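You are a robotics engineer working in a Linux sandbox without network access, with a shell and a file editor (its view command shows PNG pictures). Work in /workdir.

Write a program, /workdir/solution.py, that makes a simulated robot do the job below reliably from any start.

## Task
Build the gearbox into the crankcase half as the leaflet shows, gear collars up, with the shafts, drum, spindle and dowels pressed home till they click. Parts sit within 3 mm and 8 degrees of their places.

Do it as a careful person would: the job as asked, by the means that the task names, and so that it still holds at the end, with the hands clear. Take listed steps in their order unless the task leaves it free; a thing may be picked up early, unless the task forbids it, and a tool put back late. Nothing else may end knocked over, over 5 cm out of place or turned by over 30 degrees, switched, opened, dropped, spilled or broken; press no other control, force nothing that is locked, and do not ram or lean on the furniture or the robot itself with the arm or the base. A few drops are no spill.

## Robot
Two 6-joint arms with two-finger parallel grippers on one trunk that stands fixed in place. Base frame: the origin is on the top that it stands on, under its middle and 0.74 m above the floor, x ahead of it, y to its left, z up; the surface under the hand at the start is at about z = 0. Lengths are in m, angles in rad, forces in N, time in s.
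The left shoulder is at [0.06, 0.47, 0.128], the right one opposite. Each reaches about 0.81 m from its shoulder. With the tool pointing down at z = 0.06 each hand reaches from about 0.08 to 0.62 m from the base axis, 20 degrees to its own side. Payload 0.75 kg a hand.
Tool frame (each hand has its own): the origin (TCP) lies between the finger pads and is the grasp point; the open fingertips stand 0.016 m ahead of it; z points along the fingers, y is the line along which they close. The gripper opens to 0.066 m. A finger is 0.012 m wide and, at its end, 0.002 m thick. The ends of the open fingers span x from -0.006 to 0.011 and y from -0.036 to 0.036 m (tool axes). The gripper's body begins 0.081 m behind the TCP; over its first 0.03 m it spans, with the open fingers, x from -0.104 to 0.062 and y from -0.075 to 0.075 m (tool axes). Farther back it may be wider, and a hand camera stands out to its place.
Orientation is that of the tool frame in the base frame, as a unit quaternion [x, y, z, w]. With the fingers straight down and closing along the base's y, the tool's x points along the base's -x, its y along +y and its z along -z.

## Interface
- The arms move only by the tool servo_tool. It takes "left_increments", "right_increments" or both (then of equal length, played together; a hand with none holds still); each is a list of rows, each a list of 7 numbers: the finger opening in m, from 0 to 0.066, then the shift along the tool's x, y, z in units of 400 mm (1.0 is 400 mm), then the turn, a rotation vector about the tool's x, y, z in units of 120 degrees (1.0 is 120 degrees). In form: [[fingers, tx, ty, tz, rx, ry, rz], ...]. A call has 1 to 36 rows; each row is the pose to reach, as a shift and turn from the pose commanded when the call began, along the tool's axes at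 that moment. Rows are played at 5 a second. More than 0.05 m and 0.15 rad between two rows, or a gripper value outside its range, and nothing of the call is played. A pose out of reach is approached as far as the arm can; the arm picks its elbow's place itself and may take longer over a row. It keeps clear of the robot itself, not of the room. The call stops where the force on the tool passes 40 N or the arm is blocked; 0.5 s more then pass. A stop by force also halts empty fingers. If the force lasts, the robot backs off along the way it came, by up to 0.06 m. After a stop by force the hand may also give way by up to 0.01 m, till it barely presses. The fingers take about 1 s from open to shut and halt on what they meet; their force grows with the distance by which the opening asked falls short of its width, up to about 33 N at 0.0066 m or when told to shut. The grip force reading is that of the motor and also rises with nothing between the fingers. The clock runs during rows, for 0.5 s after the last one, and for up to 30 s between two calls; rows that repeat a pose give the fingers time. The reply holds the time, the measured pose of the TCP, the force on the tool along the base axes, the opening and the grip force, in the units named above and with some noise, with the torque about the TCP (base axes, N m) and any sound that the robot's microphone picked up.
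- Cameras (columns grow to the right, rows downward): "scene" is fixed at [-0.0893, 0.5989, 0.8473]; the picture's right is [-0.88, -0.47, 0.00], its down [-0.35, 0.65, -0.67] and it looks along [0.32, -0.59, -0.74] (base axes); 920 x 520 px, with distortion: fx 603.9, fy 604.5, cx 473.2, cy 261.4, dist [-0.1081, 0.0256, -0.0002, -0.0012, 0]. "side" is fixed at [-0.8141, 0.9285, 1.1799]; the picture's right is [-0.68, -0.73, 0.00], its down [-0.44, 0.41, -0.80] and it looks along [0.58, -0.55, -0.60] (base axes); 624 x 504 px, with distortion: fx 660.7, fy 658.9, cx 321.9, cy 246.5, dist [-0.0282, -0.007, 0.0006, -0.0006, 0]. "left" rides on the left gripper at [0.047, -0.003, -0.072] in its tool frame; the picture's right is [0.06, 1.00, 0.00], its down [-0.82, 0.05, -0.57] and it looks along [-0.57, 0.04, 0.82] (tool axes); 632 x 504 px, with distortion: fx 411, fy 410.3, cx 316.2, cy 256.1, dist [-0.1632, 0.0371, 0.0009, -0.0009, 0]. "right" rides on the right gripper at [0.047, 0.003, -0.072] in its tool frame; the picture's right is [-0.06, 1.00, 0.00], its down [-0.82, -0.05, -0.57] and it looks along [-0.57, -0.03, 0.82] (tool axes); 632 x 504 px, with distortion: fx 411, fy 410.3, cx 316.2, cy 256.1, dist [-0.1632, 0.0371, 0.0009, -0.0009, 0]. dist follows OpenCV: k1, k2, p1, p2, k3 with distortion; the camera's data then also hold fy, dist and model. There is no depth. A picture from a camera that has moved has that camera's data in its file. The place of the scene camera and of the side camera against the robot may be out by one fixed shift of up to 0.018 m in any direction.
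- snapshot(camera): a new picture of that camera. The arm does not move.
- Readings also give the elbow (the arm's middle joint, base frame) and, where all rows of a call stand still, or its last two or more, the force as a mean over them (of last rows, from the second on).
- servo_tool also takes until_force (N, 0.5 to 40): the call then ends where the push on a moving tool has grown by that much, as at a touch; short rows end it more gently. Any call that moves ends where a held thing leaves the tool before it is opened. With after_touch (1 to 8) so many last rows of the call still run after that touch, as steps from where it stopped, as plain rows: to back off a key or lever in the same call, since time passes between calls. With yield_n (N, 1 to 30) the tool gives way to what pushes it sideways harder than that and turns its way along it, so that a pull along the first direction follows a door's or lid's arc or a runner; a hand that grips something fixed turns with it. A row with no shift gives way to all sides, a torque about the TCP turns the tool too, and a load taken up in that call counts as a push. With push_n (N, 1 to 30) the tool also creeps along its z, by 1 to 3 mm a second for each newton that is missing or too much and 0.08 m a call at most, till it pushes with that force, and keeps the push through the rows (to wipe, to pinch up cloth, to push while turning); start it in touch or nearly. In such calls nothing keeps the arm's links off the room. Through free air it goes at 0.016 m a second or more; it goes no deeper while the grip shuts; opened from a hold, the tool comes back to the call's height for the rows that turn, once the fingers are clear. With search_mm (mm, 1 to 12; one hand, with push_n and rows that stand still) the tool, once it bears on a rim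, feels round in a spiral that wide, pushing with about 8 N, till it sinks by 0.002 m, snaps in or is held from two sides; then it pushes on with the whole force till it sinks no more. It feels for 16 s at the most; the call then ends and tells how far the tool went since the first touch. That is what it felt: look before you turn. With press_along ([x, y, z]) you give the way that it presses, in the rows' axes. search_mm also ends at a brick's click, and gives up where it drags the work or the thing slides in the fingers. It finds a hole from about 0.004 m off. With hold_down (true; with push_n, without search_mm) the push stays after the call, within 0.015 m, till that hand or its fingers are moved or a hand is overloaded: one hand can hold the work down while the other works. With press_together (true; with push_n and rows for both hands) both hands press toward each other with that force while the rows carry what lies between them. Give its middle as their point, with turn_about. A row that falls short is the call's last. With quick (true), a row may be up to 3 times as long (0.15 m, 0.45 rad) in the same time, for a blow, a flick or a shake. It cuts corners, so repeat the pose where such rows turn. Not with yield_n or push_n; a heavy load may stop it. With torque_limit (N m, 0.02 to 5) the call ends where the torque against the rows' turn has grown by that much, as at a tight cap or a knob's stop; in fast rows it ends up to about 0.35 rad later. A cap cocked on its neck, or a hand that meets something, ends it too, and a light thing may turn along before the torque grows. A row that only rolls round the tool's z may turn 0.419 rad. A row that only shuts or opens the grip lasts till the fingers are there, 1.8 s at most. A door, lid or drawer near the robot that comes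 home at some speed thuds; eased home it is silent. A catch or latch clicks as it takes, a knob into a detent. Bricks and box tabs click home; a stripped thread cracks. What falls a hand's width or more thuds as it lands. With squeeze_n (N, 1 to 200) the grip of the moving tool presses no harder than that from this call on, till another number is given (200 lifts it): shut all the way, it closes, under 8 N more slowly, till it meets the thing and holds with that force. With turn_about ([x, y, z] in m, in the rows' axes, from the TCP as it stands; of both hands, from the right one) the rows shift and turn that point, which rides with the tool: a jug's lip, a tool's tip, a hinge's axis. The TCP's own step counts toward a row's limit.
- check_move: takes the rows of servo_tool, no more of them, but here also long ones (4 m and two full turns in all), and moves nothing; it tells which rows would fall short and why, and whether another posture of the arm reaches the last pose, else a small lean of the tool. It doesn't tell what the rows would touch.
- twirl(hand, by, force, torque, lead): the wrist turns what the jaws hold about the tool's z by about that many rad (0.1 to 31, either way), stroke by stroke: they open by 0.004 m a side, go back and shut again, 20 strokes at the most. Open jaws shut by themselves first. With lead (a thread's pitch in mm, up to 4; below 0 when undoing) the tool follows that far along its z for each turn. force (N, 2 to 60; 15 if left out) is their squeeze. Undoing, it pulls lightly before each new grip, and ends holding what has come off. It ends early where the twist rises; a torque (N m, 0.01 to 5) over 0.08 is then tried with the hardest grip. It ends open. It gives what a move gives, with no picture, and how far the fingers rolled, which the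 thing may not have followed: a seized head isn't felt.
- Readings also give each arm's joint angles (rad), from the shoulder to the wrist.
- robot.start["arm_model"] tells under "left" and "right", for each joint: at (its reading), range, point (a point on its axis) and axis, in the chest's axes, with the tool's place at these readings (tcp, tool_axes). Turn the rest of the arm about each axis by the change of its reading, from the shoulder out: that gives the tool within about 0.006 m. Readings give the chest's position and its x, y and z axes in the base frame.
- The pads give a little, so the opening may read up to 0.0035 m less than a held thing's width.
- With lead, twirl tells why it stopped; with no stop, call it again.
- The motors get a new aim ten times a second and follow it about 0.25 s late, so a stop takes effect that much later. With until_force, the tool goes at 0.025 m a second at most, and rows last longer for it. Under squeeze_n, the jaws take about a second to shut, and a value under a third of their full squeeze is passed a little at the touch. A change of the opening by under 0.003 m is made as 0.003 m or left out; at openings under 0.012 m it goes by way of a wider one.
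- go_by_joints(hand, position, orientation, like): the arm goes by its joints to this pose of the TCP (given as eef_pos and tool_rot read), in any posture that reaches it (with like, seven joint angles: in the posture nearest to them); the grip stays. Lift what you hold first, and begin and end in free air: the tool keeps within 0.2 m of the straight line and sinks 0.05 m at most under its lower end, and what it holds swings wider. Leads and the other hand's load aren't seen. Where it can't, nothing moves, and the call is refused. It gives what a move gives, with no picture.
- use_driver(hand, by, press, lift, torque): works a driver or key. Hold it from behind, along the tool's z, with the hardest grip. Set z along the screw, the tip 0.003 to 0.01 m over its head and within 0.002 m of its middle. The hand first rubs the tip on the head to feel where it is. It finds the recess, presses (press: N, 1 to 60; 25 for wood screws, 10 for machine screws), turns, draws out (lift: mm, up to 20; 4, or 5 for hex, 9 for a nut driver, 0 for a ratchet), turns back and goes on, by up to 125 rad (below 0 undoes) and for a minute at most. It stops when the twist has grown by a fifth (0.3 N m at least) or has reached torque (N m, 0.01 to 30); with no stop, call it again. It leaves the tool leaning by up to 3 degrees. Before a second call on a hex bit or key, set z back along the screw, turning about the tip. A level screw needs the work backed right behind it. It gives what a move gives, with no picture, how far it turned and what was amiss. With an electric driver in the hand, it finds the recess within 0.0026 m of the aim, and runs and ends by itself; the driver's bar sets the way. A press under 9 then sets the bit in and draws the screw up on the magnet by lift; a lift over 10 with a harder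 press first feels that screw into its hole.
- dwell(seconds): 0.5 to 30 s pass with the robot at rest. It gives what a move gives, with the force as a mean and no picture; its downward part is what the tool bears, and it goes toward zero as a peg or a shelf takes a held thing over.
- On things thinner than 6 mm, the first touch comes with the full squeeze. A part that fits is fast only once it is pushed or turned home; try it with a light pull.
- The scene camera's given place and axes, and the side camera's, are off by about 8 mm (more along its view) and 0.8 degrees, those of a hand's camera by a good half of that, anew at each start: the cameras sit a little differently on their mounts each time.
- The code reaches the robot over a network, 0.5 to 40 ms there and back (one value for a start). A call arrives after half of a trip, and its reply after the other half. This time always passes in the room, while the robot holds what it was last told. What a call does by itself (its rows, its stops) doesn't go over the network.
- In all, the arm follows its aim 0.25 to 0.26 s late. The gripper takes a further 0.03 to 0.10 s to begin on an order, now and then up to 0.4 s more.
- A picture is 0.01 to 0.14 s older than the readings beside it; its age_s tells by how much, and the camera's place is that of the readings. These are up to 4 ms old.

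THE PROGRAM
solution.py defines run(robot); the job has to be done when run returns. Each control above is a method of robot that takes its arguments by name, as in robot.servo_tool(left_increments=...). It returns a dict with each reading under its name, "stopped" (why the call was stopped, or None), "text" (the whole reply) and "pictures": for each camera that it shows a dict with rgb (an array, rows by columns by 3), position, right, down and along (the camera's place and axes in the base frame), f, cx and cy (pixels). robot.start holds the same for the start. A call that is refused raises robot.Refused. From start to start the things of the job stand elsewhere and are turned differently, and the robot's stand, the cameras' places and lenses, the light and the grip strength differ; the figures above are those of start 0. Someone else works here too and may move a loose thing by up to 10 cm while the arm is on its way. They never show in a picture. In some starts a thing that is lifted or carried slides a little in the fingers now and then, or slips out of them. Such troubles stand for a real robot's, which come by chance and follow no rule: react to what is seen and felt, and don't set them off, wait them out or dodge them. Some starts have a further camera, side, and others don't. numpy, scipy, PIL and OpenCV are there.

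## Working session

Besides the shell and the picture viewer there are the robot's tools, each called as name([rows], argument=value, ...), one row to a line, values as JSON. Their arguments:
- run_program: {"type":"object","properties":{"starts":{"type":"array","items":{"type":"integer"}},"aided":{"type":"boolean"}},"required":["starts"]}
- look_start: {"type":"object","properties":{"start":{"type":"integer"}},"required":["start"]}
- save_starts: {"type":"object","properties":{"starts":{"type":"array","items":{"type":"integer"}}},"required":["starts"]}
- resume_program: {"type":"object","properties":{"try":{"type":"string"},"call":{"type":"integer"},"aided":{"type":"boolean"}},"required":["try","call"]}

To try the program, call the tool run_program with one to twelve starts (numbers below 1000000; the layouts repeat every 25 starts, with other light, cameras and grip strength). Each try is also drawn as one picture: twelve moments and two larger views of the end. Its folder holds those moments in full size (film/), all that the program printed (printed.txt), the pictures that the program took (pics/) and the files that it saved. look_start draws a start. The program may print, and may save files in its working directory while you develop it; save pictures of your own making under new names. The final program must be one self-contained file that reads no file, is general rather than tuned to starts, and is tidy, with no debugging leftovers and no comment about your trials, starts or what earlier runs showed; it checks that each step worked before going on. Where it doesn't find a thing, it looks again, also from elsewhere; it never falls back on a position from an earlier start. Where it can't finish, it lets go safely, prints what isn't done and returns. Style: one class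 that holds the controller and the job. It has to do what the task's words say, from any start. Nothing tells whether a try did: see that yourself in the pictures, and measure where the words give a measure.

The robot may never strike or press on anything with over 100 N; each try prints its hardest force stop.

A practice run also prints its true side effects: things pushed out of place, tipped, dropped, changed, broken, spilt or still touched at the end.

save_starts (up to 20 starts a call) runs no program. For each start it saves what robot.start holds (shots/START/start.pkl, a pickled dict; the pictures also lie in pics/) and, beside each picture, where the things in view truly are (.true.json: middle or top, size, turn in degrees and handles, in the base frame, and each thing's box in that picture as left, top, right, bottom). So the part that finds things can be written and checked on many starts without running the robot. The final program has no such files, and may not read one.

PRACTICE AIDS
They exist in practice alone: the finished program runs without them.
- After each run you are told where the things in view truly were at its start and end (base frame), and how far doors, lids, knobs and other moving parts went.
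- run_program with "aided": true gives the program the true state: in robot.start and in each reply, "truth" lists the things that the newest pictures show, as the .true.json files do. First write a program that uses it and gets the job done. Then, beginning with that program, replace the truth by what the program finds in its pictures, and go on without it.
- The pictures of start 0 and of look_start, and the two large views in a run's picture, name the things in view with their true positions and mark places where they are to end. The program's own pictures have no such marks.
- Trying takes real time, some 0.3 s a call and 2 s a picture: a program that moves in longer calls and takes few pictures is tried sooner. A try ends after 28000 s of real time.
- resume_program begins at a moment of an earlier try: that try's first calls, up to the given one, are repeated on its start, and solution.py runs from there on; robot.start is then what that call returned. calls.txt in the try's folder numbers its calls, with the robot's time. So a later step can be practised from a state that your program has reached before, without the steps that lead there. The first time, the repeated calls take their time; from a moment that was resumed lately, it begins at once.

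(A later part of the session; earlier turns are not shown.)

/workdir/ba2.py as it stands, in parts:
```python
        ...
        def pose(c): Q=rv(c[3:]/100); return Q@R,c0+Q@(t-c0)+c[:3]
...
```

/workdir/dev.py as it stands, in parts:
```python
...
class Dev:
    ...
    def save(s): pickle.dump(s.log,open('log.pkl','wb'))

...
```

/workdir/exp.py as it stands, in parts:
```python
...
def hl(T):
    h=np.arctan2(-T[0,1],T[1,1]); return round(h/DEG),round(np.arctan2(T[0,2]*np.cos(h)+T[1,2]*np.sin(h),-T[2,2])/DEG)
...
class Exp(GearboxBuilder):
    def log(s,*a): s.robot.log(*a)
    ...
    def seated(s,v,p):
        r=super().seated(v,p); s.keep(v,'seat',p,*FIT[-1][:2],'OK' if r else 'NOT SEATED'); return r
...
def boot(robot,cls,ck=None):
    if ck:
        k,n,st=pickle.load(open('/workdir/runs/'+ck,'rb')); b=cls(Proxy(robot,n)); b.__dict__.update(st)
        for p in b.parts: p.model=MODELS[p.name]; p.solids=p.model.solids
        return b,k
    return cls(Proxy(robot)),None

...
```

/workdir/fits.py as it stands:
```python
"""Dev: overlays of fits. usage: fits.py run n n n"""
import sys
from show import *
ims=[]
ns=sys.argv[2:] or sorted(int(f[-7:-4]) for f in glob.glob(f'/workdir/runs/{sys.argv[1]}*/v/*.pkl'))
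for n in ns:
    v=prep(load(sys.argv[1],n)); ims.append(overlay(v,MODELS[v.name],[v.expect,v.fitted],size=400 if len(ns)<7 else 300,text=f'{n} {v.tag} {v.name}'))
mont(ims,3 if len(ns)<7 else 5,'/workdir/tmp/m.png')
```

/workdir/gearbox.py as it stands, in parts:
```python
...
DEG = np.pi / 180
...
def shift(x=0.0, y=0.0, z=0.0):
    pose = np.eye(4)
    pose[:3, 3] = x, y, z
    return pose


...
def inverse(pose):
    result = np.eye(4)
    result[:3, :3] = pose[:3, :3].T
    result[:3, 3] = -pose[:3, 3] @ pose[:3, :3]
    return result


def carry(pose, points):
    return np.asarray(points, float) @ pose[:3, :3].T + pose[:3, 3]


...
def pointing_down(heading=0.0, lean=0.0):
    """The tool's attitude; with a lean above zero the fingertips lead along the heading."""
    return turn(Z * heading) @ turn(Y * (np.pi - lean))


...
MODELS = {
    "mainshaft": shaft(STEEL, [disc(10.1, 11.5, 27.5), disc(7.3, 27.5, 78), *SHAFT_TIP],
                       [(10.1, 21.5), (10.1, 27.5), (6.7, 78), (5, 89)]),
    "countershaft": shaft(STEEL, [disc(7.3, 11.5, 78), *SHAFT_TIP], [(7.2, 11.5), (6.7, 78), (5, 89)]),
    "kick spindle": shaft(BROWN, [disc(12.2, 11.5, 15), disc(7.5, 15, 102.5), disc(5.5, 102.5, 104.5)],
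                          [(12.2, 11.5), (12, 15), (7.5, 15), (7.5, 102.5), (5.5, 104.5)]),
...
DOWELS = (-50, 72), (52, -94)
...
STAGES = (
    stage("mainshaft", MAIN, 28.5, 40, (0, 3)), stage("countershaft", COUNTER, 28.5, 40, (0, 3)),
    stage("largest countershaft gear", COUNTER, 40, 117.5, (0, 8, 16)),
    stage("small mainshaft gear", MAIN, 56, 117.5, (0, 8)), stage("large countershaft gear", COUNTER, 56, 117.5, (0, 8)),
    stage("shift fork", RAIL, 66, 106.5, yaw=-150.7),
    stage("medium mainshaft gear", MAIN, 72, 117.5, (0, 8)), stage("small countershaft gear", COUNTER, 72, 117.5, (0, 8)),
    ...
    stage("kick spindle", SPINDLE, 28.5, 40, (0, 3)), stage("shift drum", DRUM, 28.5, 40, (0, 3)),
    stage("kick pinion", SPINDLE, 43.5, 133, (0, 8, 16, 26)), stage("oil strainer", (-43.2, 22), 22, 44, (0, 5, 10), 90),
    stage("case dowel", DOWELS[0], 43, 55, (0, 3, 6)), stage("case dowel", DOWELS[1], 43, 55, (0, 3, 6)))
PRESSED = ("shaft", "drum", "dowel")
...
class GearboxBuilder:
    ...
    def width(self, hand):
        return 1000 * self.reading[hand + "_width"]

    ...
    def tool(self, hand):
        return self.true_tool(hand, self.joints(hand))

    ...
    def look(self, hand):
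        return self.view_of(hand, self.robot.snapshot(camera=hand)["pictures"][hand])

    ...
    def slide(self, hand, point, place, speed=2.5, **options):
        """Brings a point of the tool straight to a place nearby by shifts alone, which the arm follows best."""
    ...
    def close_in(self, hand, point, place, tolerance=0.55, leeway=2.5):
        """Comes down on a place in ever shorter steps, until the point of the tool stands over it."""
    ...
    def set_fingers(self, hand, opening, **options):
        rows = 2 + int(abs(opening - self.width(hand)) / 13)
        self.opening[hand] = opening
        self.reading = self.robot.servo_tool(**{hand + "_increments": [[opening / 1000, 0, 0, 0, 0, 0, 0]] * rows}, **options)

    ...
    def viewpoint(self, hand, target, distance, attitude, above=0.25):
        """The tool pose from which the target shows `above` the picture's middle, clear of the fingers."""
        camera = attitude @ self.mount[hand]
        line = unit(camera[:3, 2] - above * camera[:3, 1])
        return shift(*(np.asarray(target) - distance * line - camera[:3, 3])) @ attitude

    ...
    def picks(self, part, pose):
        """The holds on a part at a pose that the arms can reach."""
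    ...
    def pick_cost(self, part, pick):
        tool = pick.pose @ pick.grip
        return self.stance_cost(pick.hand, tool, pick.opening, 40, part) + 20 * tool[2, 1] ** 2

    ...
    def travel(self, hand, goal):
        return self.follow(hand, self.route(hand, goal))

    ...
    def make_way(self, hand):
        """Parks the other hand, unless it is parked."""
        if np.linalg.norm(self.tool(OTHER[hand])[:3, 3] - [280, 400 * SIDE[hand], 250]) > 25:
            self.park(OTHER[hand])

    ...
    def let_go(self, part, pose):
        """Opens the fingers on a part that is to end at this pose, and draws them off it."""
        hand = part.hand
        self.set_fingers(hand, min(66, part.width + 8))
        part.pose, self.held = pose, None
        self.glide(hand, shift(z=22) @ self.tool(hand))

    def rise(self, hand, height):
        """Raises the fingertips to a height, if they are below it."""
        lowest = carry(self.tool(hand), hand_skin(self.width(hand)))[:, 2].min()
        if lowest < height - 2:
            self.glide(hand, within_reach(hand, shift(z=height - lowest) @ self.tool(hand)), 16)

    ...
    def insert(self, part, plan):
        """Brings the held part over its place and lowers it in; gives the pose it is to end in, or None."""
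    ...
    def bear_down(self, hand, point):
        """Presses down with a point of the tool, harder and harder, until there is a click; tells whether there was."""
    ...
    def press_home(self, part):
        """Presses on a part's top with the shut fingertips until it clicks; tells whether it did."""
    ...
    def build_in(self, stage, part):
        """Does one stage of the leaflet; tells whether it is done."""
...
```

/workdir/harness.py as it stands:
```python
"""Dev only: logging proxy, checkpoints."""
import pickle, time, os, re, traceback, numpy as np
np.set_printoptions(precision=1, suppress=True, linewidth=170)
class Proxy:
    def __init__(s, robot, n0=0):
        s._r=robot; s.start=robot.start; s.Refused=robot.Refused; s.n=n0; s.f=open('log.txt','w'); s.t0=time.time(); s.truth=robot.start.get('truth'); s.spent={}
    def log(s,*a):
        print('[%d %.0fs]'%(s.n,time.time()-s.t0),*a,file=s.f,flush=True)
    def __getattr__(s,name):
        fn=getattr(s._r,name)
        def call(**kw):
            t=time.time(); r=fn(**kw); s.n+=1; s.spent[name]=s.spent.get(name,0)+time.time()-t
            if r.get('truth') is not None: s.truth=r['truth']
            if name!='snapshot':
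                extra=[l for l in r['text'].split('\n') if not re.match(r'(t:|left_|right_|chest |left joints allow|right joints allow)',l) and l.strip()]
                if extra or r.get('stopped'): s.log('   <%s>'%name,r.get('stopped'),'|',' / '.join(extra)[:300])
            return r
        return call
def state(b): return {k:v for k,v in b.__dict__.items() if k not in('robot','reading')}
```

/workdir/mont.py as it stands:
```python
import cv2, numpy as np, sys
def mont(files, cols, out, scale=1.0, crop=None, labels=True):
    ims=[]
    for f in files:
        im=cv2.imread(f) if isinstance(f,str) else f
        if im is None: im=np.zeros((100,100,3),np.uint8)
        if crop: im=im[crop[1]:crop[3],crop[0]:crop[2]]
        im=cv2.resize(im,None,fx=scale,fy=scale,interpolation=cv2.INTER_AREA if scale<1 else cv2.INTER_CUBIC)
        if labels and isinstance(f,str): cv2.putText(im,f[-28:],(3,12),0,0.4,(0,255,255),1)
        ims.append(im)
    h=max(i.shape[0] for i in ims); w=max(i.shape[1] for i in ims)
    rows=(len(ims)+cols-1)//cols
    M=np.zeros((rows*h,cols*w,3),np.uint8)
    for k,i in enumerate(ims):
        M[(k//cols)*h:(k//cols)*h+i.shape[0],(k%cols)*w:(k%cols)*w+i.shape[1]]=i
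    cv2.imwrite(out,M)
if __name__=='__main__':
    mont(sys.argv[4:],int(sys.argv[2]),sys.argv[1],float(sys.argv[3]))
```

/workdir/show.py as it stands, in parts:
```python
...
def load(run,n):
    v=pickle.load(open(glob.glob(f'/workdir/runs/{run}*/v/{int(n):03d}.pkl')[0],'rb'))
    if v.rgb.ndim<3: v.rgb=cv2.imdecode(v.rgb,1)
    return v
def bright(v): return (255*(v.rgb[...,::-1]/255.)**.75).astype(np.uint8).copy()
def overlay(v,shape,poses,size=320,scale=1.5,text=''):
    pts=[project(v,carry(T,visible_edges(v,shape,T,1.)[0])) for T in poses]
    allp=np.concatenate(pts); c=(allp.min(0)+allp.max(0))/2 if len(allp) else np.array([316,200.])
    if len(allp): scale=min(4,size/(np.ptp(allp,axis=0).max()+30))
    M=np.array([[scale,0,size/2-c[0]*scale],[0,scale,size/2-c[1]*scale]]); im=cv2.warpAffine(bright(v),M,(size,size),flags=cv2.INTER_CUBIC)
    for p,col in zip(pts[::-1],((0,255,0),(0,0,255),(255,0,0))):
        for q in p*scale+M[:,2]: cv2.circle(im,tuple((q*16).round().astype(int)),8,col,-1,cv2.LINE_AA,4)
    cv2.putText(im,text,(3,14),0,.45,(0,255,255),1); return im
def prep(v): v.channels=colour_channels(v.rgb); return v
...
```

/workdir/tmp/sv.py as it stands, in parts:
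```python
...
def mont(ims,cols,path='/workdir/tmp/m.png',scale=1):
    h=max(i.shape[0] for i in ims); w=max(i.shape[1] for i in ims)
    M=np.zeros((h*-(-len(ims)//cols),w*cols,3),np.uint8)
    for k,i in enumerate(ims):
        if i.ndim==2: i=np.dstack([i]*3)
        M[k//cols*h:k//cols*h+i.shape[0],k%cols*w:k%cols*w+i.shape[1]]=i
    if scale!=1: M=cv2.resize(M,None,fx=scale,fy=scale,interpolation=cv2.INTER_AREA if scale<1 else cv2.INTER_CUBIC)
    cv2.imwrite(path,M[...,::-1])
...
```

```bash
cd /workdir; cut -c1-150 runs/026_start7/log.txt | grep -v "close_in\|checkpoint\|fingers [1-9]" | sed 's/  */ /g' | head -130
```

```text
[648 9s] plan kick pinion [321.8 341.6 5. ] cost 8.0 left (-10, -10) to [200. 140. 0.] 9s
[650 13s] rest moved [ 0.9 -0.1 0.8] rot [ 1. -0.1 -5.9] tilt 0.0 found 0.63 truth-fit [-3.6 1.6 -0.8] tilt 0 yaw -36 
[652 14s] rest moved [-0.1 -0.1 0.2] rot [-0. -0. 0.] tilt 0.0 found 0.65 truth-fit [-3.6 1.7 -1. ] tilt 0 yaw -36 
[656 16s] fingers 0 -> 27.8 tool moved [-0.4 0.1 -0.4]
[658 18s] held moved [-0.3 -0.6 0. ] rot [-0. 0.8 -0. ] tilt 1.1 found 0.59 truth-fit [-4.1 1.9 -1.1] tilt 0 yaw -36 w 27.8
[660 20s] held moved [-0. -0. 0.2] rot [ 0. -0.2 0.1] tilt 0.1 found 0.59 truth-fit [-2.9 1.9 -1.4] tilt 1 yaw -41 w 27.8
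[662 22s] slide to z 5.5 miss [-0.3 0.5 1.6] F [ 0. -1. 3.]
[665 29s] plan kick pinion [200. 140. 5.] cost 8.5 right (100, 20) to [353.5 -79.2 43.4] 5s
[668 35s] rest moved [-0.4 1.4 0.7] rot [-0. -0. -0.1] tilt 0.0 found 0.67 truth-fit [-2.6 1.6 -0.7] tilt 0 yaw -41 
[670 37s] rest moved [-0. -0.2 0.1] rot [ 0. -0. 0.] tilt 0.0 found 0.68 truth-fit [-2.6 1.8 -0.8] tilt 0 yaw -41 
[675 39s] fingers 0 -> 28.2 tool moved [ 0.3 -0.6 -1.1]
[677 41s] held moved [ 0.7 -0.4 -0.1] rot [-0. 0.2 -0. ] tilt 1.0 found 0.66 truth-fit [-2.7 2. -1. ] tilt 1 yaw -42 w 28.2
[679 44s] held moved [ 0.1 0.2 -0.3] rot [-0.1 0.3 0. ] tilt 0.4 found 0.60 truth-fit [-1.3 2.1 -0.7] tilt 0 yaw -82 w 28.2
[681 46s] held moved [ 0.1 0.2 -0.2] rot [ 0. -0.1 0. ] tilt 0.6 found 0.61 truth-fit [-2.2 1.7 -0.3] tilt 1 yaw -82 w 28.2
[681 48s] drift [-0.2 -0.3 0.1] 0.48
[685 50s] slide to z 132.1 miss [ 0.7 0.4 -0. ] F [1. 0. 3.]
[686 51s] slide to z 125.0 miss [1.3 1. 4.2] F [2. 1. 9.]
[687 52s] slide to z 117.0 miss [1.2 1. 9.3] F [ 0. -2. 13.]
[690 54s] held moved [ 0. 1.1 -0.9] rot [-0.3 15.1 0.6] tilt 14.9 found 0.36 truth-fit [-3.2 -0.8 1.4] tilt 17 yaw -84 w 28.2
[690 56s] drift [-0.4 -0. 0.1] 0.45
[695 59s] slide to z 132.1 miss [0.3 0.4 0.5] F [1. 2. 4.]
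[696 60s] slide to z 125.0 miss [1.5 1.6 2.1] F [1. 4. 3.]
[697 60s] slide to z 117.0 miss [1.7 1.8 8.3] F [ 0. -2. 13.]
[700 63s] held moved [-0.2 -0.4 -0.1] rot [-0.1 0.3 0.7] tilt 0.5 found 0.38 truth-fit [-2.9 -1.1 0.6] tilt 1 yaw -85 w 28.2
[700 65s] drift [-0. -0.1 -0. ] 0.43
[704 67s] slide to z 132.0 miss [-0.2 -0.5 0.1] F [ 1. -0. 3.]
[705 67s] slide to z 125.0 miss [-0.3 1.8 0.8] F [0. 2. 3.]
[706 68s] slide to z 117.0 miss [-0.5 1.8 1. ] F [-0. 2. 3.]
[707 70s] slide to z 43.4 miss [-0. 2.3 1.7] F [-2. -0. 5.]
[710 75s] drift [0.8 0.9 0.4] 0.31
[710 75s] seat moved [0.1 0.1 1.3] rot [ 1.1 -0.2 1.7] tilt 0.2 found 0.42 truth-fit [-2.4 0.4 -0.1] tilt 0 yaw -84 OK
[711 76s] plan oil strainer [ 465.2 -328.2 33. ] cost 8.3 right (31, 20) to [334.2 20.6 21.9] 0s
[713 78s] rest moved [ 2.9 -1.3 -0.9] rot [-0.3 0. -0.7] tilt 0.0 found 0.62 truth-fit [-2.1 1.4 0.9] tilt 0 yaw -58 
[715 79s] rest moved [-0.3 0. 0.3] rot [-0. -0. -0.] tilt 0.0 found 0.58 truth-fit [-1.8 1.4 0.5] tilt 0 yaw -58 
[720 81s] fingers 0 -> 34.9 tool moved [ 0.2 -0.4 -0.3]
[722 83s] held moved [ 0.6 -0.5 -0. ] rot [ 0.1 -0. 0.1] tilt 0.5 found 0.86 truth-fit [-2. 0.8 0.8] tilt 1 yaw -59 w 34.9
[724 86s] held moved [-0.2 -0.1 0.1] rot [-0.1 0.1 -0. ] tilt 0.8 found 0.84 truth-fit [-3.1 1.7 0. ] tilt 1 yaw -90 w 34.9
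[726 88s] held moved [-0.1 0.1 0.1] rot [-0.1 -0. 0. ] tilt 0.4 found 0.83 truth-fit [-3.3 1.9 0.5] tilt 0 yaw -90 w 34.9
[726 91s] drift [ 0.4 -0.1 0.1] 0.34
[733 95s] slide to z 43.1 miss [0.8 2.3 2.1] F [-1. -2. 2.]
[734 95s] slide to z 36.0 miss [1.3 2.7 8.3] F [2. 7. 9.]
[737 97s] held moved [-0. 0. 0.] rot [-0. 0. -0.] tilt 0.7 found 0.87 truth-fit [-2.8 1.8 -0.2] tilt 1 yaw -90 w 34.9
[737 99s] drift [ 0.2 -0. 0.2] 0.34
[746 105s] slide to z 43.2 miss [0.3 2.3 1.9] F [1. 5. 1.]
[747 106s] slide to z 36.0 miss [0.4 2.4 7.8] F [1. 7. 8.]
[750 108s] held moved [-0.1 0. 0.1] rot [ 0. -0. -0.] tilt 0.1 found 0.85 truth-fit [-3. 2.1 0.2] tilt 0 yaw -90 w 34.9
[750 111s] drift [ 0.1 -0.3 0.1] 0.32
[756 115s] slide to z 43.1 miss [0.6 0.9 2.1] F [1. 4. 2.]
[757 116s] slide to z 36.0 miss [0.7 0.9 8.1] F [ 1. 6. 11.]
[760 119s] held moved [ 0.1 -0. -0.1] rot [-0. 0.1 -0. ] tilt 0.4 found 0.85 truth-fit [-2.5 1.8 -0.2] tilt 0 yaw -90 w 34.9
[760 121s] drift [ 0.3 -0.2 0.2] 0.33
[769 126s] slide to z 43.2 miss [ 0.4 -0.1 0.9] F [0. 5. 5.]
[770 126s] slide to z 36.0 miss [1.1 0.1 7.1] F [-0. 0. 10.]
[773 128s] held moved [-0. -0. -0.] rot [-0. 0. 0.] tilt 0.3 found 0.87 truth-fit [-2.9 1.6 0.5] tilt 0 yaw -90 w 34.9
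[773 130s] drift [0.3 0. 0.1] 0.33
[777 134s] slide to z 43.1 miss [0.2 0.1 0.8] F [-0. -2. 5.]
[778 135s] slide to z 36.0 miss [0.5 0.5 7.6] F [ 0. 1. 13.]
[781 137s] held moved [-0. -0. 0.] rot [-0. 0. -0.] tilt 0.5 found 0.86 truth-fit [-2.5 1.9 -0.3] tilt 0 yaw -90 w 34.9
[781 140s] drift [ 0. -0.4 0.2] 0.34
[785 143s] slide to z 43.2 miss [-0.1 1.5 2.5] F [-0. 2. 2.]
[786 144s] slide to z 36.0 miss [ 0.4 0. -0.5] F [2. 6. 2.]
[787 144s] slide to z 28.0 miss [ 0.5 0.5 -0.4] F [-0. 1. 3.]
[790 149s] drift [ 0.3 -0.3 0. ] 0.28
[790 149s] seat moved [ 0.1 -0.2 0.9] rot [-0.5 0.5 -0.9] tilt 0.5 found 0.25 truth-fit [-2.8 2. 4.1] tilt 0 yaw -89 OK
[791 161s] plan case dowel [ 281. -372.9 5. ] cost 13.2 right (91, 30) to [148. -20.1 4.9] 10s
[793 166s] rest moved [ 0.2 0.6 -0.4] rot [-1.4 -0. -2.5] tilt 90.0 found 0.69 
[795 167s] rest moved [0. 0. 0.2] rot [0.1 0. 0.2] tilt 90.0 found 0.75 
[800 170s] fingers 0 -> 22.7 tool moved [-0.5 0.5 -0.1]
[802 171s] held moved [0. 0.1 0.2] rot [ 0.1 0. -0.1] tilt 90.2 found 0.93 w 22.7
[804 174s] held moved [ 0. 0.1 -0.2] rot [ 0. -0.1 -0.1] tilt 90.1 found 0.93 w 22.7
[806 177s] slide to z 5.4 miss [ 0.9 -0.3 -0.4] F [0. 1. 4.]
[809 188s] plan case dowel [160. -20. 4.9] cost 9.0 left (-179, 30) to [327.5 70.6 42.9] 9s
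[813 195s] rest moved [ 0.9 -1.5 -0.6] rot [ 0.5 -0. 0.8] tilt 90.0 found 0.47 
[815 196s] rest moved [-0.9 -0.5 -0.1] rot [-0.4 0. -0.7] tilt 90.0 found 0.49 
[820 199s] fingers 0 -> 8.6 tool moved [-0.4 0.4 0.7]
[822 201s] held moved [-0.8 0.7 1.2] rot [ 0.1 -4. 0. ] tilt 94.2 found 0.68 w 8.6
[825 207s] held moved [ 0.1 -0. 0.1] rot [0. 0.3 0.1] tilt 0.4 found 0.67 w 8.6
[827 209s] held moved [0. 0.1 0.1] rot [0.1 0. 0.1] tilt 0.3 found 0.61 w 8.6
[827 211s] drift [ 0.8 0.2 -0.1] 0.34
[832 214s] slide to z 53.9 miss [ 0.2 -0.2 0.5] F [-5. 3. 2.]
[833 215s] slide to z 48.9 miss [ 1.6 -1.8 3.1] F [ 0. -0. 4.]
[834 216s] slide to z 48.9 miss [ 1.6 -1.8 3.1] F [-0. 0. 5.]
[835 216s] slide to z 48.9 miss [ 1.6 -1.8 3.1] F [-1. 0. 5.]
[838 219s] held moved [0.1 0. 0.2] rot [0.1 0.2 0.1] tilt 0.5 found 0.73 w 8.6
[838 221s] drift [ 0.7 0.3 -0. ] 0.34
[846 226s] slide to z 54.0 miss [ 2.3 -0.4 2.7] F [1. 0. 3.]
[847 227s] slide to z 48.9 miss [ 2.2 -0.7 3.4] F [0. 2. 6.]
[848 227s] slide to z 48.9 miss [ 2.2 -0.7 3.4] F [1. 3. 6.]
[849 228s] slide to z 48.9 miss [ 2.2 -0.8 3.3] F [1. 1. 5.]
[852 230s] held moved [-0. -0. 0.2] rot [0.1 0.4 0.1] tilt 0.3 found 0.67 w 8.6
[852 232s] drift [ 0.8 0.2 -0. ] 0.34
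[859 236s] slide to z 54.0 miss [-0.6 0. 1.7] F [ 1. -0. 3.]
[860 237s] slide to z 48.9 miss [-0.7 -0.5 3.3] F [-4. 5. 6.]
[861 238s] slide to z 48.9 miss [-0.5 -0.6 3.4] F [-4. 4. 6.]
[862 238s] slide to z 48.9 miss [-0.5 -0.7 3.4] F [-5. 3. 5.]
[865 241s] held moved [0.1 0.2 0.2] rot [ 0.1 -0.2 0.1] tilt 0.4 found 0.66 w 8.6
[865 243s] drift [ 1. 0.1 -0.1] 0.33
[874 247s] slide to z 53.9 miss [-0.6 0.6 -0.4] F [-5. 2. 2.]
[875 248s] slide to z 48.8 miss [ 0.5 -0.7 2.4] F [-5. 3. 4.]
[876 248s] slide to z 48.8 miss [ 1. -1.1 2.2] F [-2. 1. 3.]
[877 249s] slide to z 48.8 miss [ 1. -1.1 2.1] F [-2. 1. 3.]
[880 252s] drift [ 0.8 0.1 -0.1] 0.35
[880 253s] seat moved [ 0. -0.2 0.2] rot [ 0. -0.3 0. ] tilt 0.3 found 0.37 OK
[883 259s] drift [ 0.5 -0. 0. ] 0.64
[888 262s] slide to z 67.0 miss [ 0.5 -0. 2.9] F [ 1. -2. 11.]
[889 262s] push [-49. 72. 69.9] F [ 1. -3. 11.]
[890 263s] push [-49. 72.1 69.9] F [ 1. -1. 22.]
[891 264s] push [-49.3 72.7 69.7] F [-3. 4. 27.]
[892 265s] push [-49.4 72.9 69.7] F [-2. 3. 33.]
[893 266s] push [-49.5 72.5 69.7] F [-2. 2. 39.]
[895 267s] FAILED 17 case dowel
```

```bash
cd /workdir; ls runs/026_start7/pics | tail -4; python3 - <<'E'
from show import *
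r='026_start7'; ims=[]
for n in (802,827,880):
    v=prep(load(r,n)); ims.append(overlay(v,MODELS[v.name],[v.fitted],size=440,text=str(n)))
for n in (827,880):
    v=load(r,n); ims.append(cv2.resize(bright(v)[0:330,150:480],(440,440),interpolation=cv2.INTER_CUBIC))
f=sorted(glob.glob(f'/workdir/runs/{r}/pics/*.png'))[-1]; ims.append(cv2.resize(cv2.imread(f)[20:350,150:480],(440,440),interpolation=cv2.INTER_CUBIC))
mont(ims,3,'/workdir/tmp/m.png')
E
```

```text
945_left.json
945_left.png
948_left.json
948_left.png
```

View /workdir/tmp/m.png

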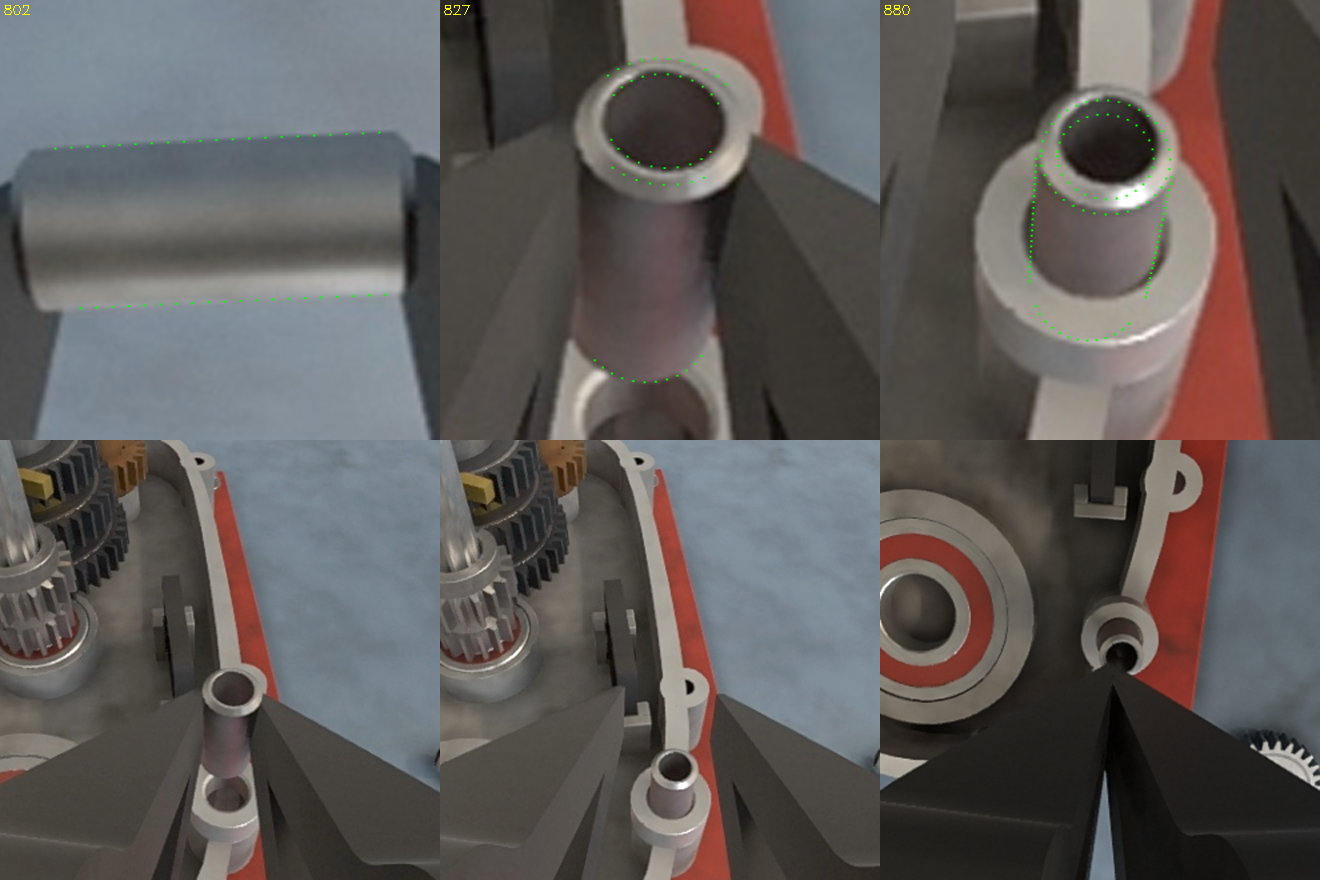

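```bash
cd /workdir; python3 -c "
from PIL import Image
im=Image.open('runs/026_start7/film.png'); print(im.size); w,h=im.size; im.crop((0,int(h*.58),w,h)).save('tmp/m.png')"; grep -c heard runs/026_start7/log.txt; ls runs/026_start7/pics | grep -c true; cat runs/026_start7/pics/948_left.json | head -c 600
```

```text
(1280, 1000)
0
0
{"position": [0.3339, 0.0407, 0.1831], "right": [-0.9946, -0.1039, -0.0047], "down": [-0.0937, 0.8763, 0.4725], "along": [-0.045, 0.4703, -0.8813], "f": 411.0, "cx": 316.2, "cy": 256.1, "fy": 410.3, "dist": [-0.1632, 0.0371, 0.0009, -0.0009, 0], "model": "radial", "age_s": 0.046}
```

View /workdir/tmp/m.png

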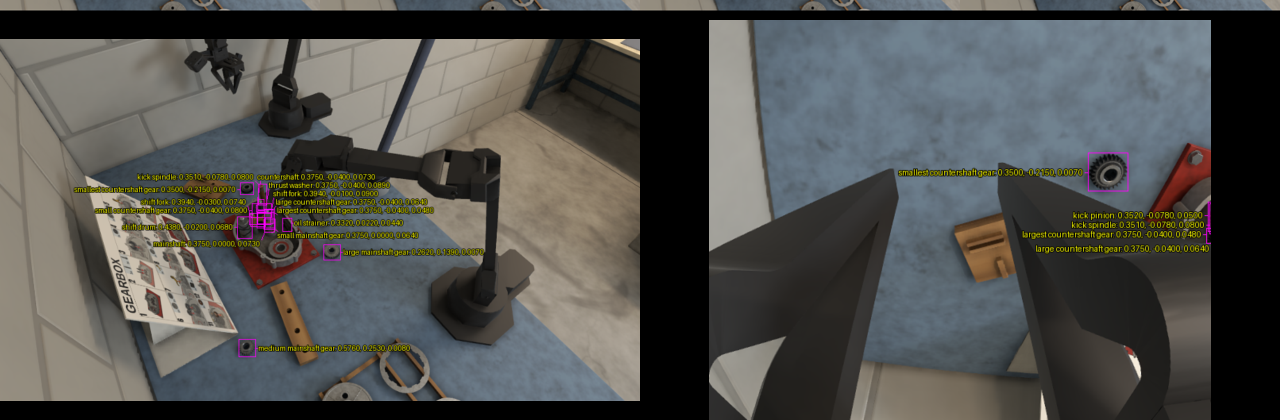

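```bash
cd /workdir; cat > solution.py <<'E'
import sys; sys.path.insert(0,'/workdir')
from exp import *
def run(robot):
    b,k=boot(robot,Exp,'026_start7/ck17.pkl'); p=b.parts[17]; h='left'
    b.opening[h]=b.width(h); b.lead[h]=np.zeros(6); p.hand=h
    p.pose=b.case@shift(*DOWELS[0],45); p.built=True
    b.rise(h,145)
    def peek():
        b.opening[h]=60
        for hd,ln in ((180,30),(-90,30)):
            b.travel(h,b.viewpoint(h,carry(p.pose,Z*15),115,pointing_down(hd*DEG,ln*DEG))); v=b.look(h); b.seated(v,p)
            b.log([(t['name'],t['centre'],t['size'],t['tilt']) for t in b.robot.truth if t['name'] not in MODELS or 'dow' in t['name']])
    try:
        peek()
        b.press_home(p); b.log(b.reading['text'][-300:])
        peek()
    except Exception: b.log(traceback.format_exc())
E
```

```text
(no output)
```

resume_program(try="026_start7", call=880, aided=true)

```text
start 7: the program ran to its end; ended at 1570 s after 27 calls; force stops 0; side effects: none; picture: runs/027_start7/film.png
truly, at the start (base frame, m): largest countershaft gear middle [0.228, -0.274, 0.008], turned -101.0 degrees; large countershaft gear middle [0.328, -0.31, 0.008], turned -46.0 degrees; small countershaft gear middle [0.211, -0.154, 0.008], turned -91.0 degrees; smallest countershaft gear middle [0.349, -0.214, 0.007], turned 118.0 degrees; small mainshaft gear middle [0.349, 0.237, 0.008], turned 74.0 degrees; medium mainshaft gear middle [0.595, 0.254, 0.008], turned 15.0 degrees; large mainshaft gear middle [0.262, 0.139, 0.007], turned -82.0 degrees; kick pinion middle [0.319, 0.343, 0.005], turned -36.0 degrees; shift fork middle [0.075, 0.166, 0.008], turned 20.0 degrees; shift fork middle [0.516, -0.056, 0.008], turned 15.0 degrees;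 thrust washer middle [0.47, -0.249, 0.025], turned -59.0 degrees; thrust washer middle [0.498, -0.297, 0.025], turned -59.0 degrees; oil strainer middle [0.463, -0.328, 0.033], turned -59.0 degrees; mainshaft middle [0.468, 0.335, 0.051], turned -100.0 degrees; countershaft middle [0.46, 0.286, 0.051], turned -100.0 degrees; shift drum middle [0.285, 0.26, 0.015], turned 55.0 degrees
truly, at the end (base frame, m): largest countershaft gear middle [0.375, -0.04, 0.048], turned 138.0 degrees; large countershaft gear middle [0.375, -0.04, 0.064], turned 125.0 degrees; small countershaft gear middle [0.375, -0.04, 0.08], turned 156.0 degrees; smallest countershaft gear middle [0.35, -0.215, 0.007], turned 121.0 degrees; small mainshaft gear middle [0.375, 0.0, 0.064], turned -174.0 degrees; medium mainshaft gear middle [0.576, 0.253, 0.008], turned 19.0 degrees; large mainshaft gear middle [0.262, 0.139, 0.007], turned -82.0 degrees; kick pinion middle [0.352, -0.078, 0.05], turned -84.0 degrees; shift fork middle [0.394, -0.03, 0.074], turned -151.0 degrees; shift fork middle [0.394, -0.01, 0.09], turned 150.0 degrees; thrust washer middle [0.375, -0.04, 0.089], turned 148.0 degrees; thrust washer middle [0.375, -0.002, 0.113], turned 154.0 degrees; oil strainer middle [0.332, 0.022, 0.044], turned -89.0 degrees; mainshaft middle [0.375, 0.0, 0.073], turned 121.0 degrees; countershaft middle [0.375, -0.04, 0.073], turned 69.0 degrees; shift drum middle [0.438, -0.02, 0.068], turned 67.0 degrees
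```

```bash
cd /workdir; cut -c1-250 runs/027_start7/log.txt | sed 's/  */ /g' | head -50; python3 fits.py 027_start7
```

```text
[795 7s] drift [ 0.3 -0.3 -0.1] 0.37
[795 7s] seat moved [-0.2 -0.1 0.6] rot [0. 0.4 0. ] tilt 0.4 found 0.58 truth-fit [-96.5 -22.2 -52.5] tilt 90 yaw -118 OK
[795 7s] [('case dowel', [0.231, 0.048, 0.005], [0.01, 0.01, 0.024], 90)]
[797 12s] drift [ 0.8 -0.5 -0.1] 0.32
[797 12s] seat moved [-0.1 -0.2 0.6] rot [-0.1 0.2 0. ] tilt 0.3 found 0.47 OK
[797 12s] []
[800 19s] drift [ 0.5 -0.2 0.1] 0.64
[805 21s] close_in 5 -> [-0.3 -0.2 0.3]
[806 21s] slide to z 69.0 miss [ 1.6 -2.5 2.7] F [ 1. -1. 2.]
[807 22s] push [-48.4 70.2 70.2] F [-3. 4. 4.]
[808 23s] push [-48.1 69.9 69.9] F [ 1. -1. 13.]
[809 23s] push [-48. 69.8 69.9] F [-2. 4. 21.]
[810 24s] push [-47.9 69.7 69.8] F [ 1. -1. 26.]
[811 25s] push [-47.8 69.7 69.8] F [ 3. -2. 33.]
[813 26s] ight_gripper_force: 0.1
right_joint angles: [0.278, -0.429, 0.0, 1.918, 0.052, 1.651, 0.117]
right_elbow: [-0.008, -0.4889, 0.4261]
left joints allow a turn about the tool's z of: [5.585, -0.349]
chest position: [0.0001, 0.0002, 0.1281]
chest axes: [[1.0, 0.0, 0.0], [0.0, 1.0, 0.0], [0.0, 0.0, 1.0]]
[816 33s] drift [ 0.6 -0.2 -0.1] 0.36
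[816 33s] seat moved [-0.2 -0.1 0.6] rot [ 0. 0.4 -0. ] tilt 0.4 found 0.55 truth-fit [-96.8 -22.3 -52.4] tilt 90 yaw -118 OK
[816 33s] [('case dowel', [0.231, 0.048, 0.005], [0.01, 0.01, 0.024], 90)]
[818 38s] drift [ 0.8 -0.6 0.1] 0.33
[818 38s] seat moved [-0.1 -0.1 0.6] rot [-0.1 0.2 0. ] tilt 0.2 found 0.49 OK
[818 38s] []
```

View /workdir/tmp/m.png

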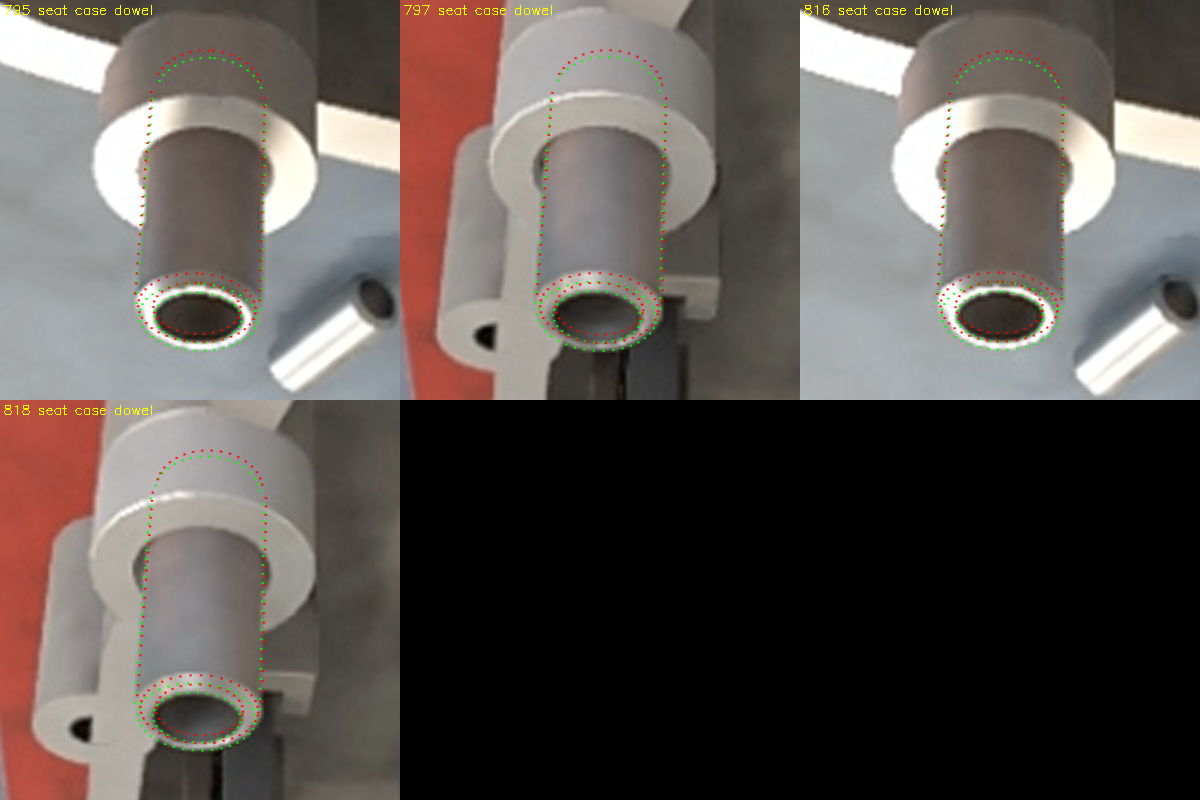

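```bash
cd /workdir; python3 - <<'E'
s=open('gearbox.py').read()
def rep(a,b,n=1):
    global s
    assert s.count(a)>=1,a
    s=s.replace(a,b)
rep('SPINDLE, 43.5, 133,','SPINDLE, 45, 133,')
rep('(-43.2, 22), 22, 44, (0, 5, 10)','(-43, 22), 27, 44, (0, 5)')
rep('DOWELS[0], 43, 55, (0, 3, 6))','DOWELS[0], 45, 55, (0, 2, 4))')
rep('DOWELS[1], 43, 55, (0, 3, 6))','DOWELS[1], 45, 55, (0, 2, 4))')
open('gearbox.py','w').write(s)
E
cat > solution.py <<'E'
import sys; sys.path.insert(0,'/workdir')
from exp import *
def run(robot):
    b,k=boot(robot,Exp,'026_start7/ck17.pkl'); p=b.parts[17]; h='left'
    b.opening[h]=b.width(h); b.lead[h]=np.zeros(6); p.hand=h
    p.pose=b.case@shift(*DOWELS[0],45.5); b.finds=[f for f in b.finds if f is not p.find]
    b.rise(h,145)
    try:
        plan=min(b.picks(p,p.pose),key=lambda k:b.pick_cost(p,k)); h=plan.hand; b.log(h,hl(p.pose@plan.grip))
        b.make_way(h); b.opening[h]=25; b.travel(h,shift(z=20)@p.pose@plan.grip); b.close_in(h,Z*10,carry(p.pose@plan.grip,Z*10),.7,1.2); b.set_fingers(h,0)
        p.grip=inverse(p.pose)@b.tool(h); p.width=b.width(h); p.clarity=.5; f=inverse(p.grip)[:3,3]
        b.log('gripped press',b.bear_down(h,f))
        b.slide(h,f,carry(b.tool(h),f)+Z*7,touching=True); b.log(b.width(h))
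        b.slide(h,f,p.pose[:3,3],touching=True)
        b.let_go(p,p.pose); b.seated(b.look(h),p); p.built=True; b.rise(h,145)
        b.log(b.build_in(STAGES[18],b.parts[18]))
    except Exception: b.log(traceback.format_exc())
E
```

```text
(no output)
```

resume_program(try="026_start7", call=880, aided=true)

```text
start 7: the program ran to its end; ended at 1660 s after 103 calls; force stops 0; side effects: gear dowel0 is still touched; picture: runs/028_start7/film.png
truly, at the start (base frame, m): largest countershaft gear middle [0.228, -0.274, 0.008], turned -101.0 degrees; large countershaft gear middle [0.328, -0.31, 0.008], turned -46.0 degrees; small countershaft gear middle [0.211, -0.154, 0.008], turned -91.0 degrees; smallest countershaft gear middle [0.349, -0.214, 0.007], turned 118.0 degrees; small mainshaft gear middle [0.349, 0.237, 0.008], turned 74.0 degrees; medium mainshaft gear middle [0.595, 0.254, 0.008], turned 15.0 degrees; large mainshaft gear middle [0.262, 0.139, 0.007], turned -82.0 degrees; kick pinion middle [0.319, 0.343, 0.005], turned -36.0 degrees; shift fork middle [0.075, 0.166, 0.008], turned 20.0 degrees; shift fork middle [0.516, -0.056, 0.008], turned 15.0 degrees; thrust washer middle [0.47, -0.249, 0.025], turned -59.0 degrees; thrust washer middle [0.498, -0.297, 0.025], turned -59.0 degrees; oil strainer middle [0.463, -0.328, 0.033], turned -59.0 degrees; mainshaft middle [0.468, 0.335, 0.051], turned -100.0 degrees; countershaft middle [0.46, 0.286, 0.051], turned -100.0 degrees; shift drum middle [0.285, 0.26, 0.015], turned 55.0 degrees
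truly, at the end (base frame, m): largest countershaft gear middle [0.375, -0.04, 0.048], turned 138.0 degrees; large countershaft gear middle [0.375, -0.04, 0.064], turned 125.0 degrees; small countershaft gear middle [0.375, -0.04, 0.08], turned 156.0 degrees; smallest countershaft gear middle [0.35, -0.215, 0.007], turned 121.0 degrees; small mainshaft gear middle [0.375, 0.0, 0.064], turned -174.0 degrees; medium mainshaft gear middle [0.576, 0.253, 0.008], turned 19.0 degrees; large mainshaft gear middle [0.262, 0.139, 0.007], turned -82.0 degrees; kick pinion middle [0.352, -0.078, 0.05], turned -84.0 degrees; shift fork middle [0.394, -0.03, 0.074], turned -151.0 degrees; shift fork middle [0.394, -0.01, 0.09], turned 150.0 degrees; thrust washer middle [0.375, -0.04, 0.089], turned 148.0 degrees; thrust washer middle [0.375, -0.002, 0.113], turned 154.0 degrees; oil strainer middle [0.332, 0.022, 0.044], turned -89.0 degrees; mainshaft middle [0.375, 0.0, 0.073], turned 121.0 degrees; countershaft middle [0.375, -0.04, 0.073], turned 69.0 degrees; shift drum middle [0.438, -0.02, 0.068], turned 67.0 degrees
```

```bash
cd /workdir; cut -c1-200 runs/028_start7/log.txt | sed 's/  */ /g' | head -90
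```

```text
[792 3s] left (-80, 10)
[798 7s] close_in 4 -> [ 0.2 0.6 -0.1]
[799 7s] fingers 0 -> 8.6 tool moved [-0.1 -0.3 0.1]
[800 8s] push [-50.1 71.9 45.3] F [ 1. -3. 9.]
[801 9s] push [-50.2 71.8 45.3] F [-4. 4. 18.]
[802 9s] push [-50.4 72.2 42.7] F [-3. 3. 22.]
[803 10s] push [-50.7 72.4 41.8] F [ 1. -3. 23.]
[804 11s] push [-50.5 72.4 40.7] F [ 2. -6. 31.]
[805 11s] gripped press False
[806 12s] slide to z 47.6 miss [-0.2 0.1 -0.7] F [-1. -0. -2.]
[806 12s] 8.6
[807 12s] slide to z 45.4 miss [-0.6 -0.1 1.1] F [ 2. -4. 2.]
[808 12s] fingers 17 -> 16.6 tool moved [2.4 0.2 0.1]
[810 16s] drift [ 0.5 -0.4 -0.1] 0.38
[810 16s] seat moved [-0.1 0. 0. ] rot [-0.1 0.2 0. ] tilt 0.2 found 0.54 OK
[811 27s] plan case dowel [233.4 46.7 5. ] cost 10.8 right (151, -5) to [429.2 -95.6 44.9] 10s
[814 32s] rest moved [-0.1 -0.1 -1. ] rot [ 0.1 -0. -0.6] tilt 90.0 found 0.58 
[816 33s] rest moved [-0.4 0.1 -0.9] rot [-0.1 0. 0.8] tilt 90.0 found 0.57 
[824 35s] close_in 8 -> [ 0.2 -0.1 1.5]
[825 36s] fingers 0 -> 8.6 tool moved [ 1. 2. -0.1]
[827 38s] held moved [-0.2 -0.2 -1.5] rot [ -0. -12.2 -0.1] tilt 78.0 found 0.35 w 8.6
[829 41s] held moved [ 0.3 -1. -3.2] rot [-0. 1.5 0. ] tilt 1.3 found 0.69 w 8.6
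[831 43s] held moved [ 0.4 -0.6 -0.9] rot [ 0. 0.7 -0.2] tilt 1.2 found 0.64 w 8.6
[831 45s] drift [-0.8 1.4 1.3] 0.40
[834 47s] close_in 3 -> [-0.1 -0.5 -0.1]
[835 47s] slide to z 55.3 miss [ 1. -0.1 -0.4] F [-6. -4. 2.]
[836 48s] slide to z 50.2 miss [1.7 0.6 2.4] F [ 2. -0. 4.]
[837 48s] slide to z 50.2 miss [1.6 0.7 2.5] F [ 2. -0. 4.]
[838 49s] slide to z 50.2 miss [1.6 0.8 2.4] F [4. 0. 4.]
[841 51s] held moved [ 0.1 -0.7 -1. ] rot [-0. 0.6 0.1] tilt 0.8 found 0.60 w 8.6
[841 53s] drift [-0.8 1.3 1.1] 0.44
[845 55s] close_in 4 -> [-0.1 0.1 -0.3]
[846 55s] slide to z 55.1 miss [-0.6 -0.1 0.3] F [-4. -1. 3.]
[847 56s] slide to z 50.0 miss [-1.1 -0.4 1.3] F [-9. -4. 6.]
[848 56s] slide to z 50.0 miss [-1.1 -0.4 1.3] F [-9. -5. 6.]
[849 56s] slide to z 50.0 miss [-1.1 -0.4 1.3] F [-11. -5. 5.]
[852 59s] held moved [ 0.1 -0.3 1.1] rot [-0. -0.5 0.1] tilt 0.8 found 0.59 w 8.6
[852 60s] drift [-0.9 1.4 1.2] 0.45
[854 62s] close_in 2 -> [-0.1 -0.2 2.2]
[855 63s] slide to z 55.2 miss [-0. 0.4 -1.4] F [-6. -3. 2.]
[856 63s] slide to z 50.1 miss [0.1 0.6 2.7] F [-8. -3. 3.]
[857 64s] slide to z 50.1 miss [0.2 0.6 2.5] F [-2. -1. 4.]
[858 64s] slide to z 50.1 miss [0.3 0.6 2.6] F [-2. -1. 4.]
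[861 66s] held moved [-0.1 0.9 0.4] rot [ 0. -0.6 -0.1] tilt 0.9 found 0.55 w 8.6
[861 68s] drift [-1.2 1.5 1.3] 0.43
[866 71s] close_in 5 -> [ 0.3 0.2 -0.8]
[867 72s] slide to z 55.3 miss [ 0.3 -0.1 0.6] F [-7. -2. 2.]
[868 72s] slide to z 50.2 miss [0.9 0.1 2.7] F [ 2. -2. 4.]
[869 73s] slide to z 50.2 miss [0.9 0.2 2.7] F [ 1. -2. 4.]
[870 73s] slide to z 50.2 miss [0.9 0.2 2.7] F [ 1. -2. 4.]
[873 76s] held moved [0.6 0.1 0.5] rot [-0. -0.2 -0. ] tilt 0.7 found 0.58 w 8.6
[873 77s] drift [-0.9 1.7 1.1] 0.44
[877 80s] close_in 4 -> [ 0. 0.1 -0.6]
[878 80s] slide to z 55.1 miss [ 0.8 -0.3 0.4] F [-2. -1. 2.]
[879 81s] slide to z 50.0 miss [ 1.2 -0.2 3.6] F [ 2. -1. 5.]
[880 81s] slide to z 50.0 miss [ 1.2 -0.1 3.7] F [ 4. -0. 5.]
[881 81s] slide to z 50.0 miss [ 1.1 -0.1 3.6] F [ 4. -1. 5.]
[884 83s] held moved [0. 0.4 0.9] rot [-0. -0.6 0.1] tilt 0.7 found 0.64 w 8.6
[884 85s] drift [-1. 1.5 1. ] 0.43
[889 88s] close_in 5 -> [ 0.4 -0. -0.6]
[890 88s] slide to z 55.0 miss [0.8 0.5 2.1] F [-0. -1. 3.]
[891 89s] slide to z 50.0 miss [0.4 0.3 4.1] F [-2. -2. 5.]
[892 89s] slide to z 50.0 miss [0.4 0.4 4. ] F [ 0. -2. 6.]
[893 90s] slide to z 50.0 miss [0.3 0.4 4. ] F [ 1. -2. 5.]
[894 91s] False
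```

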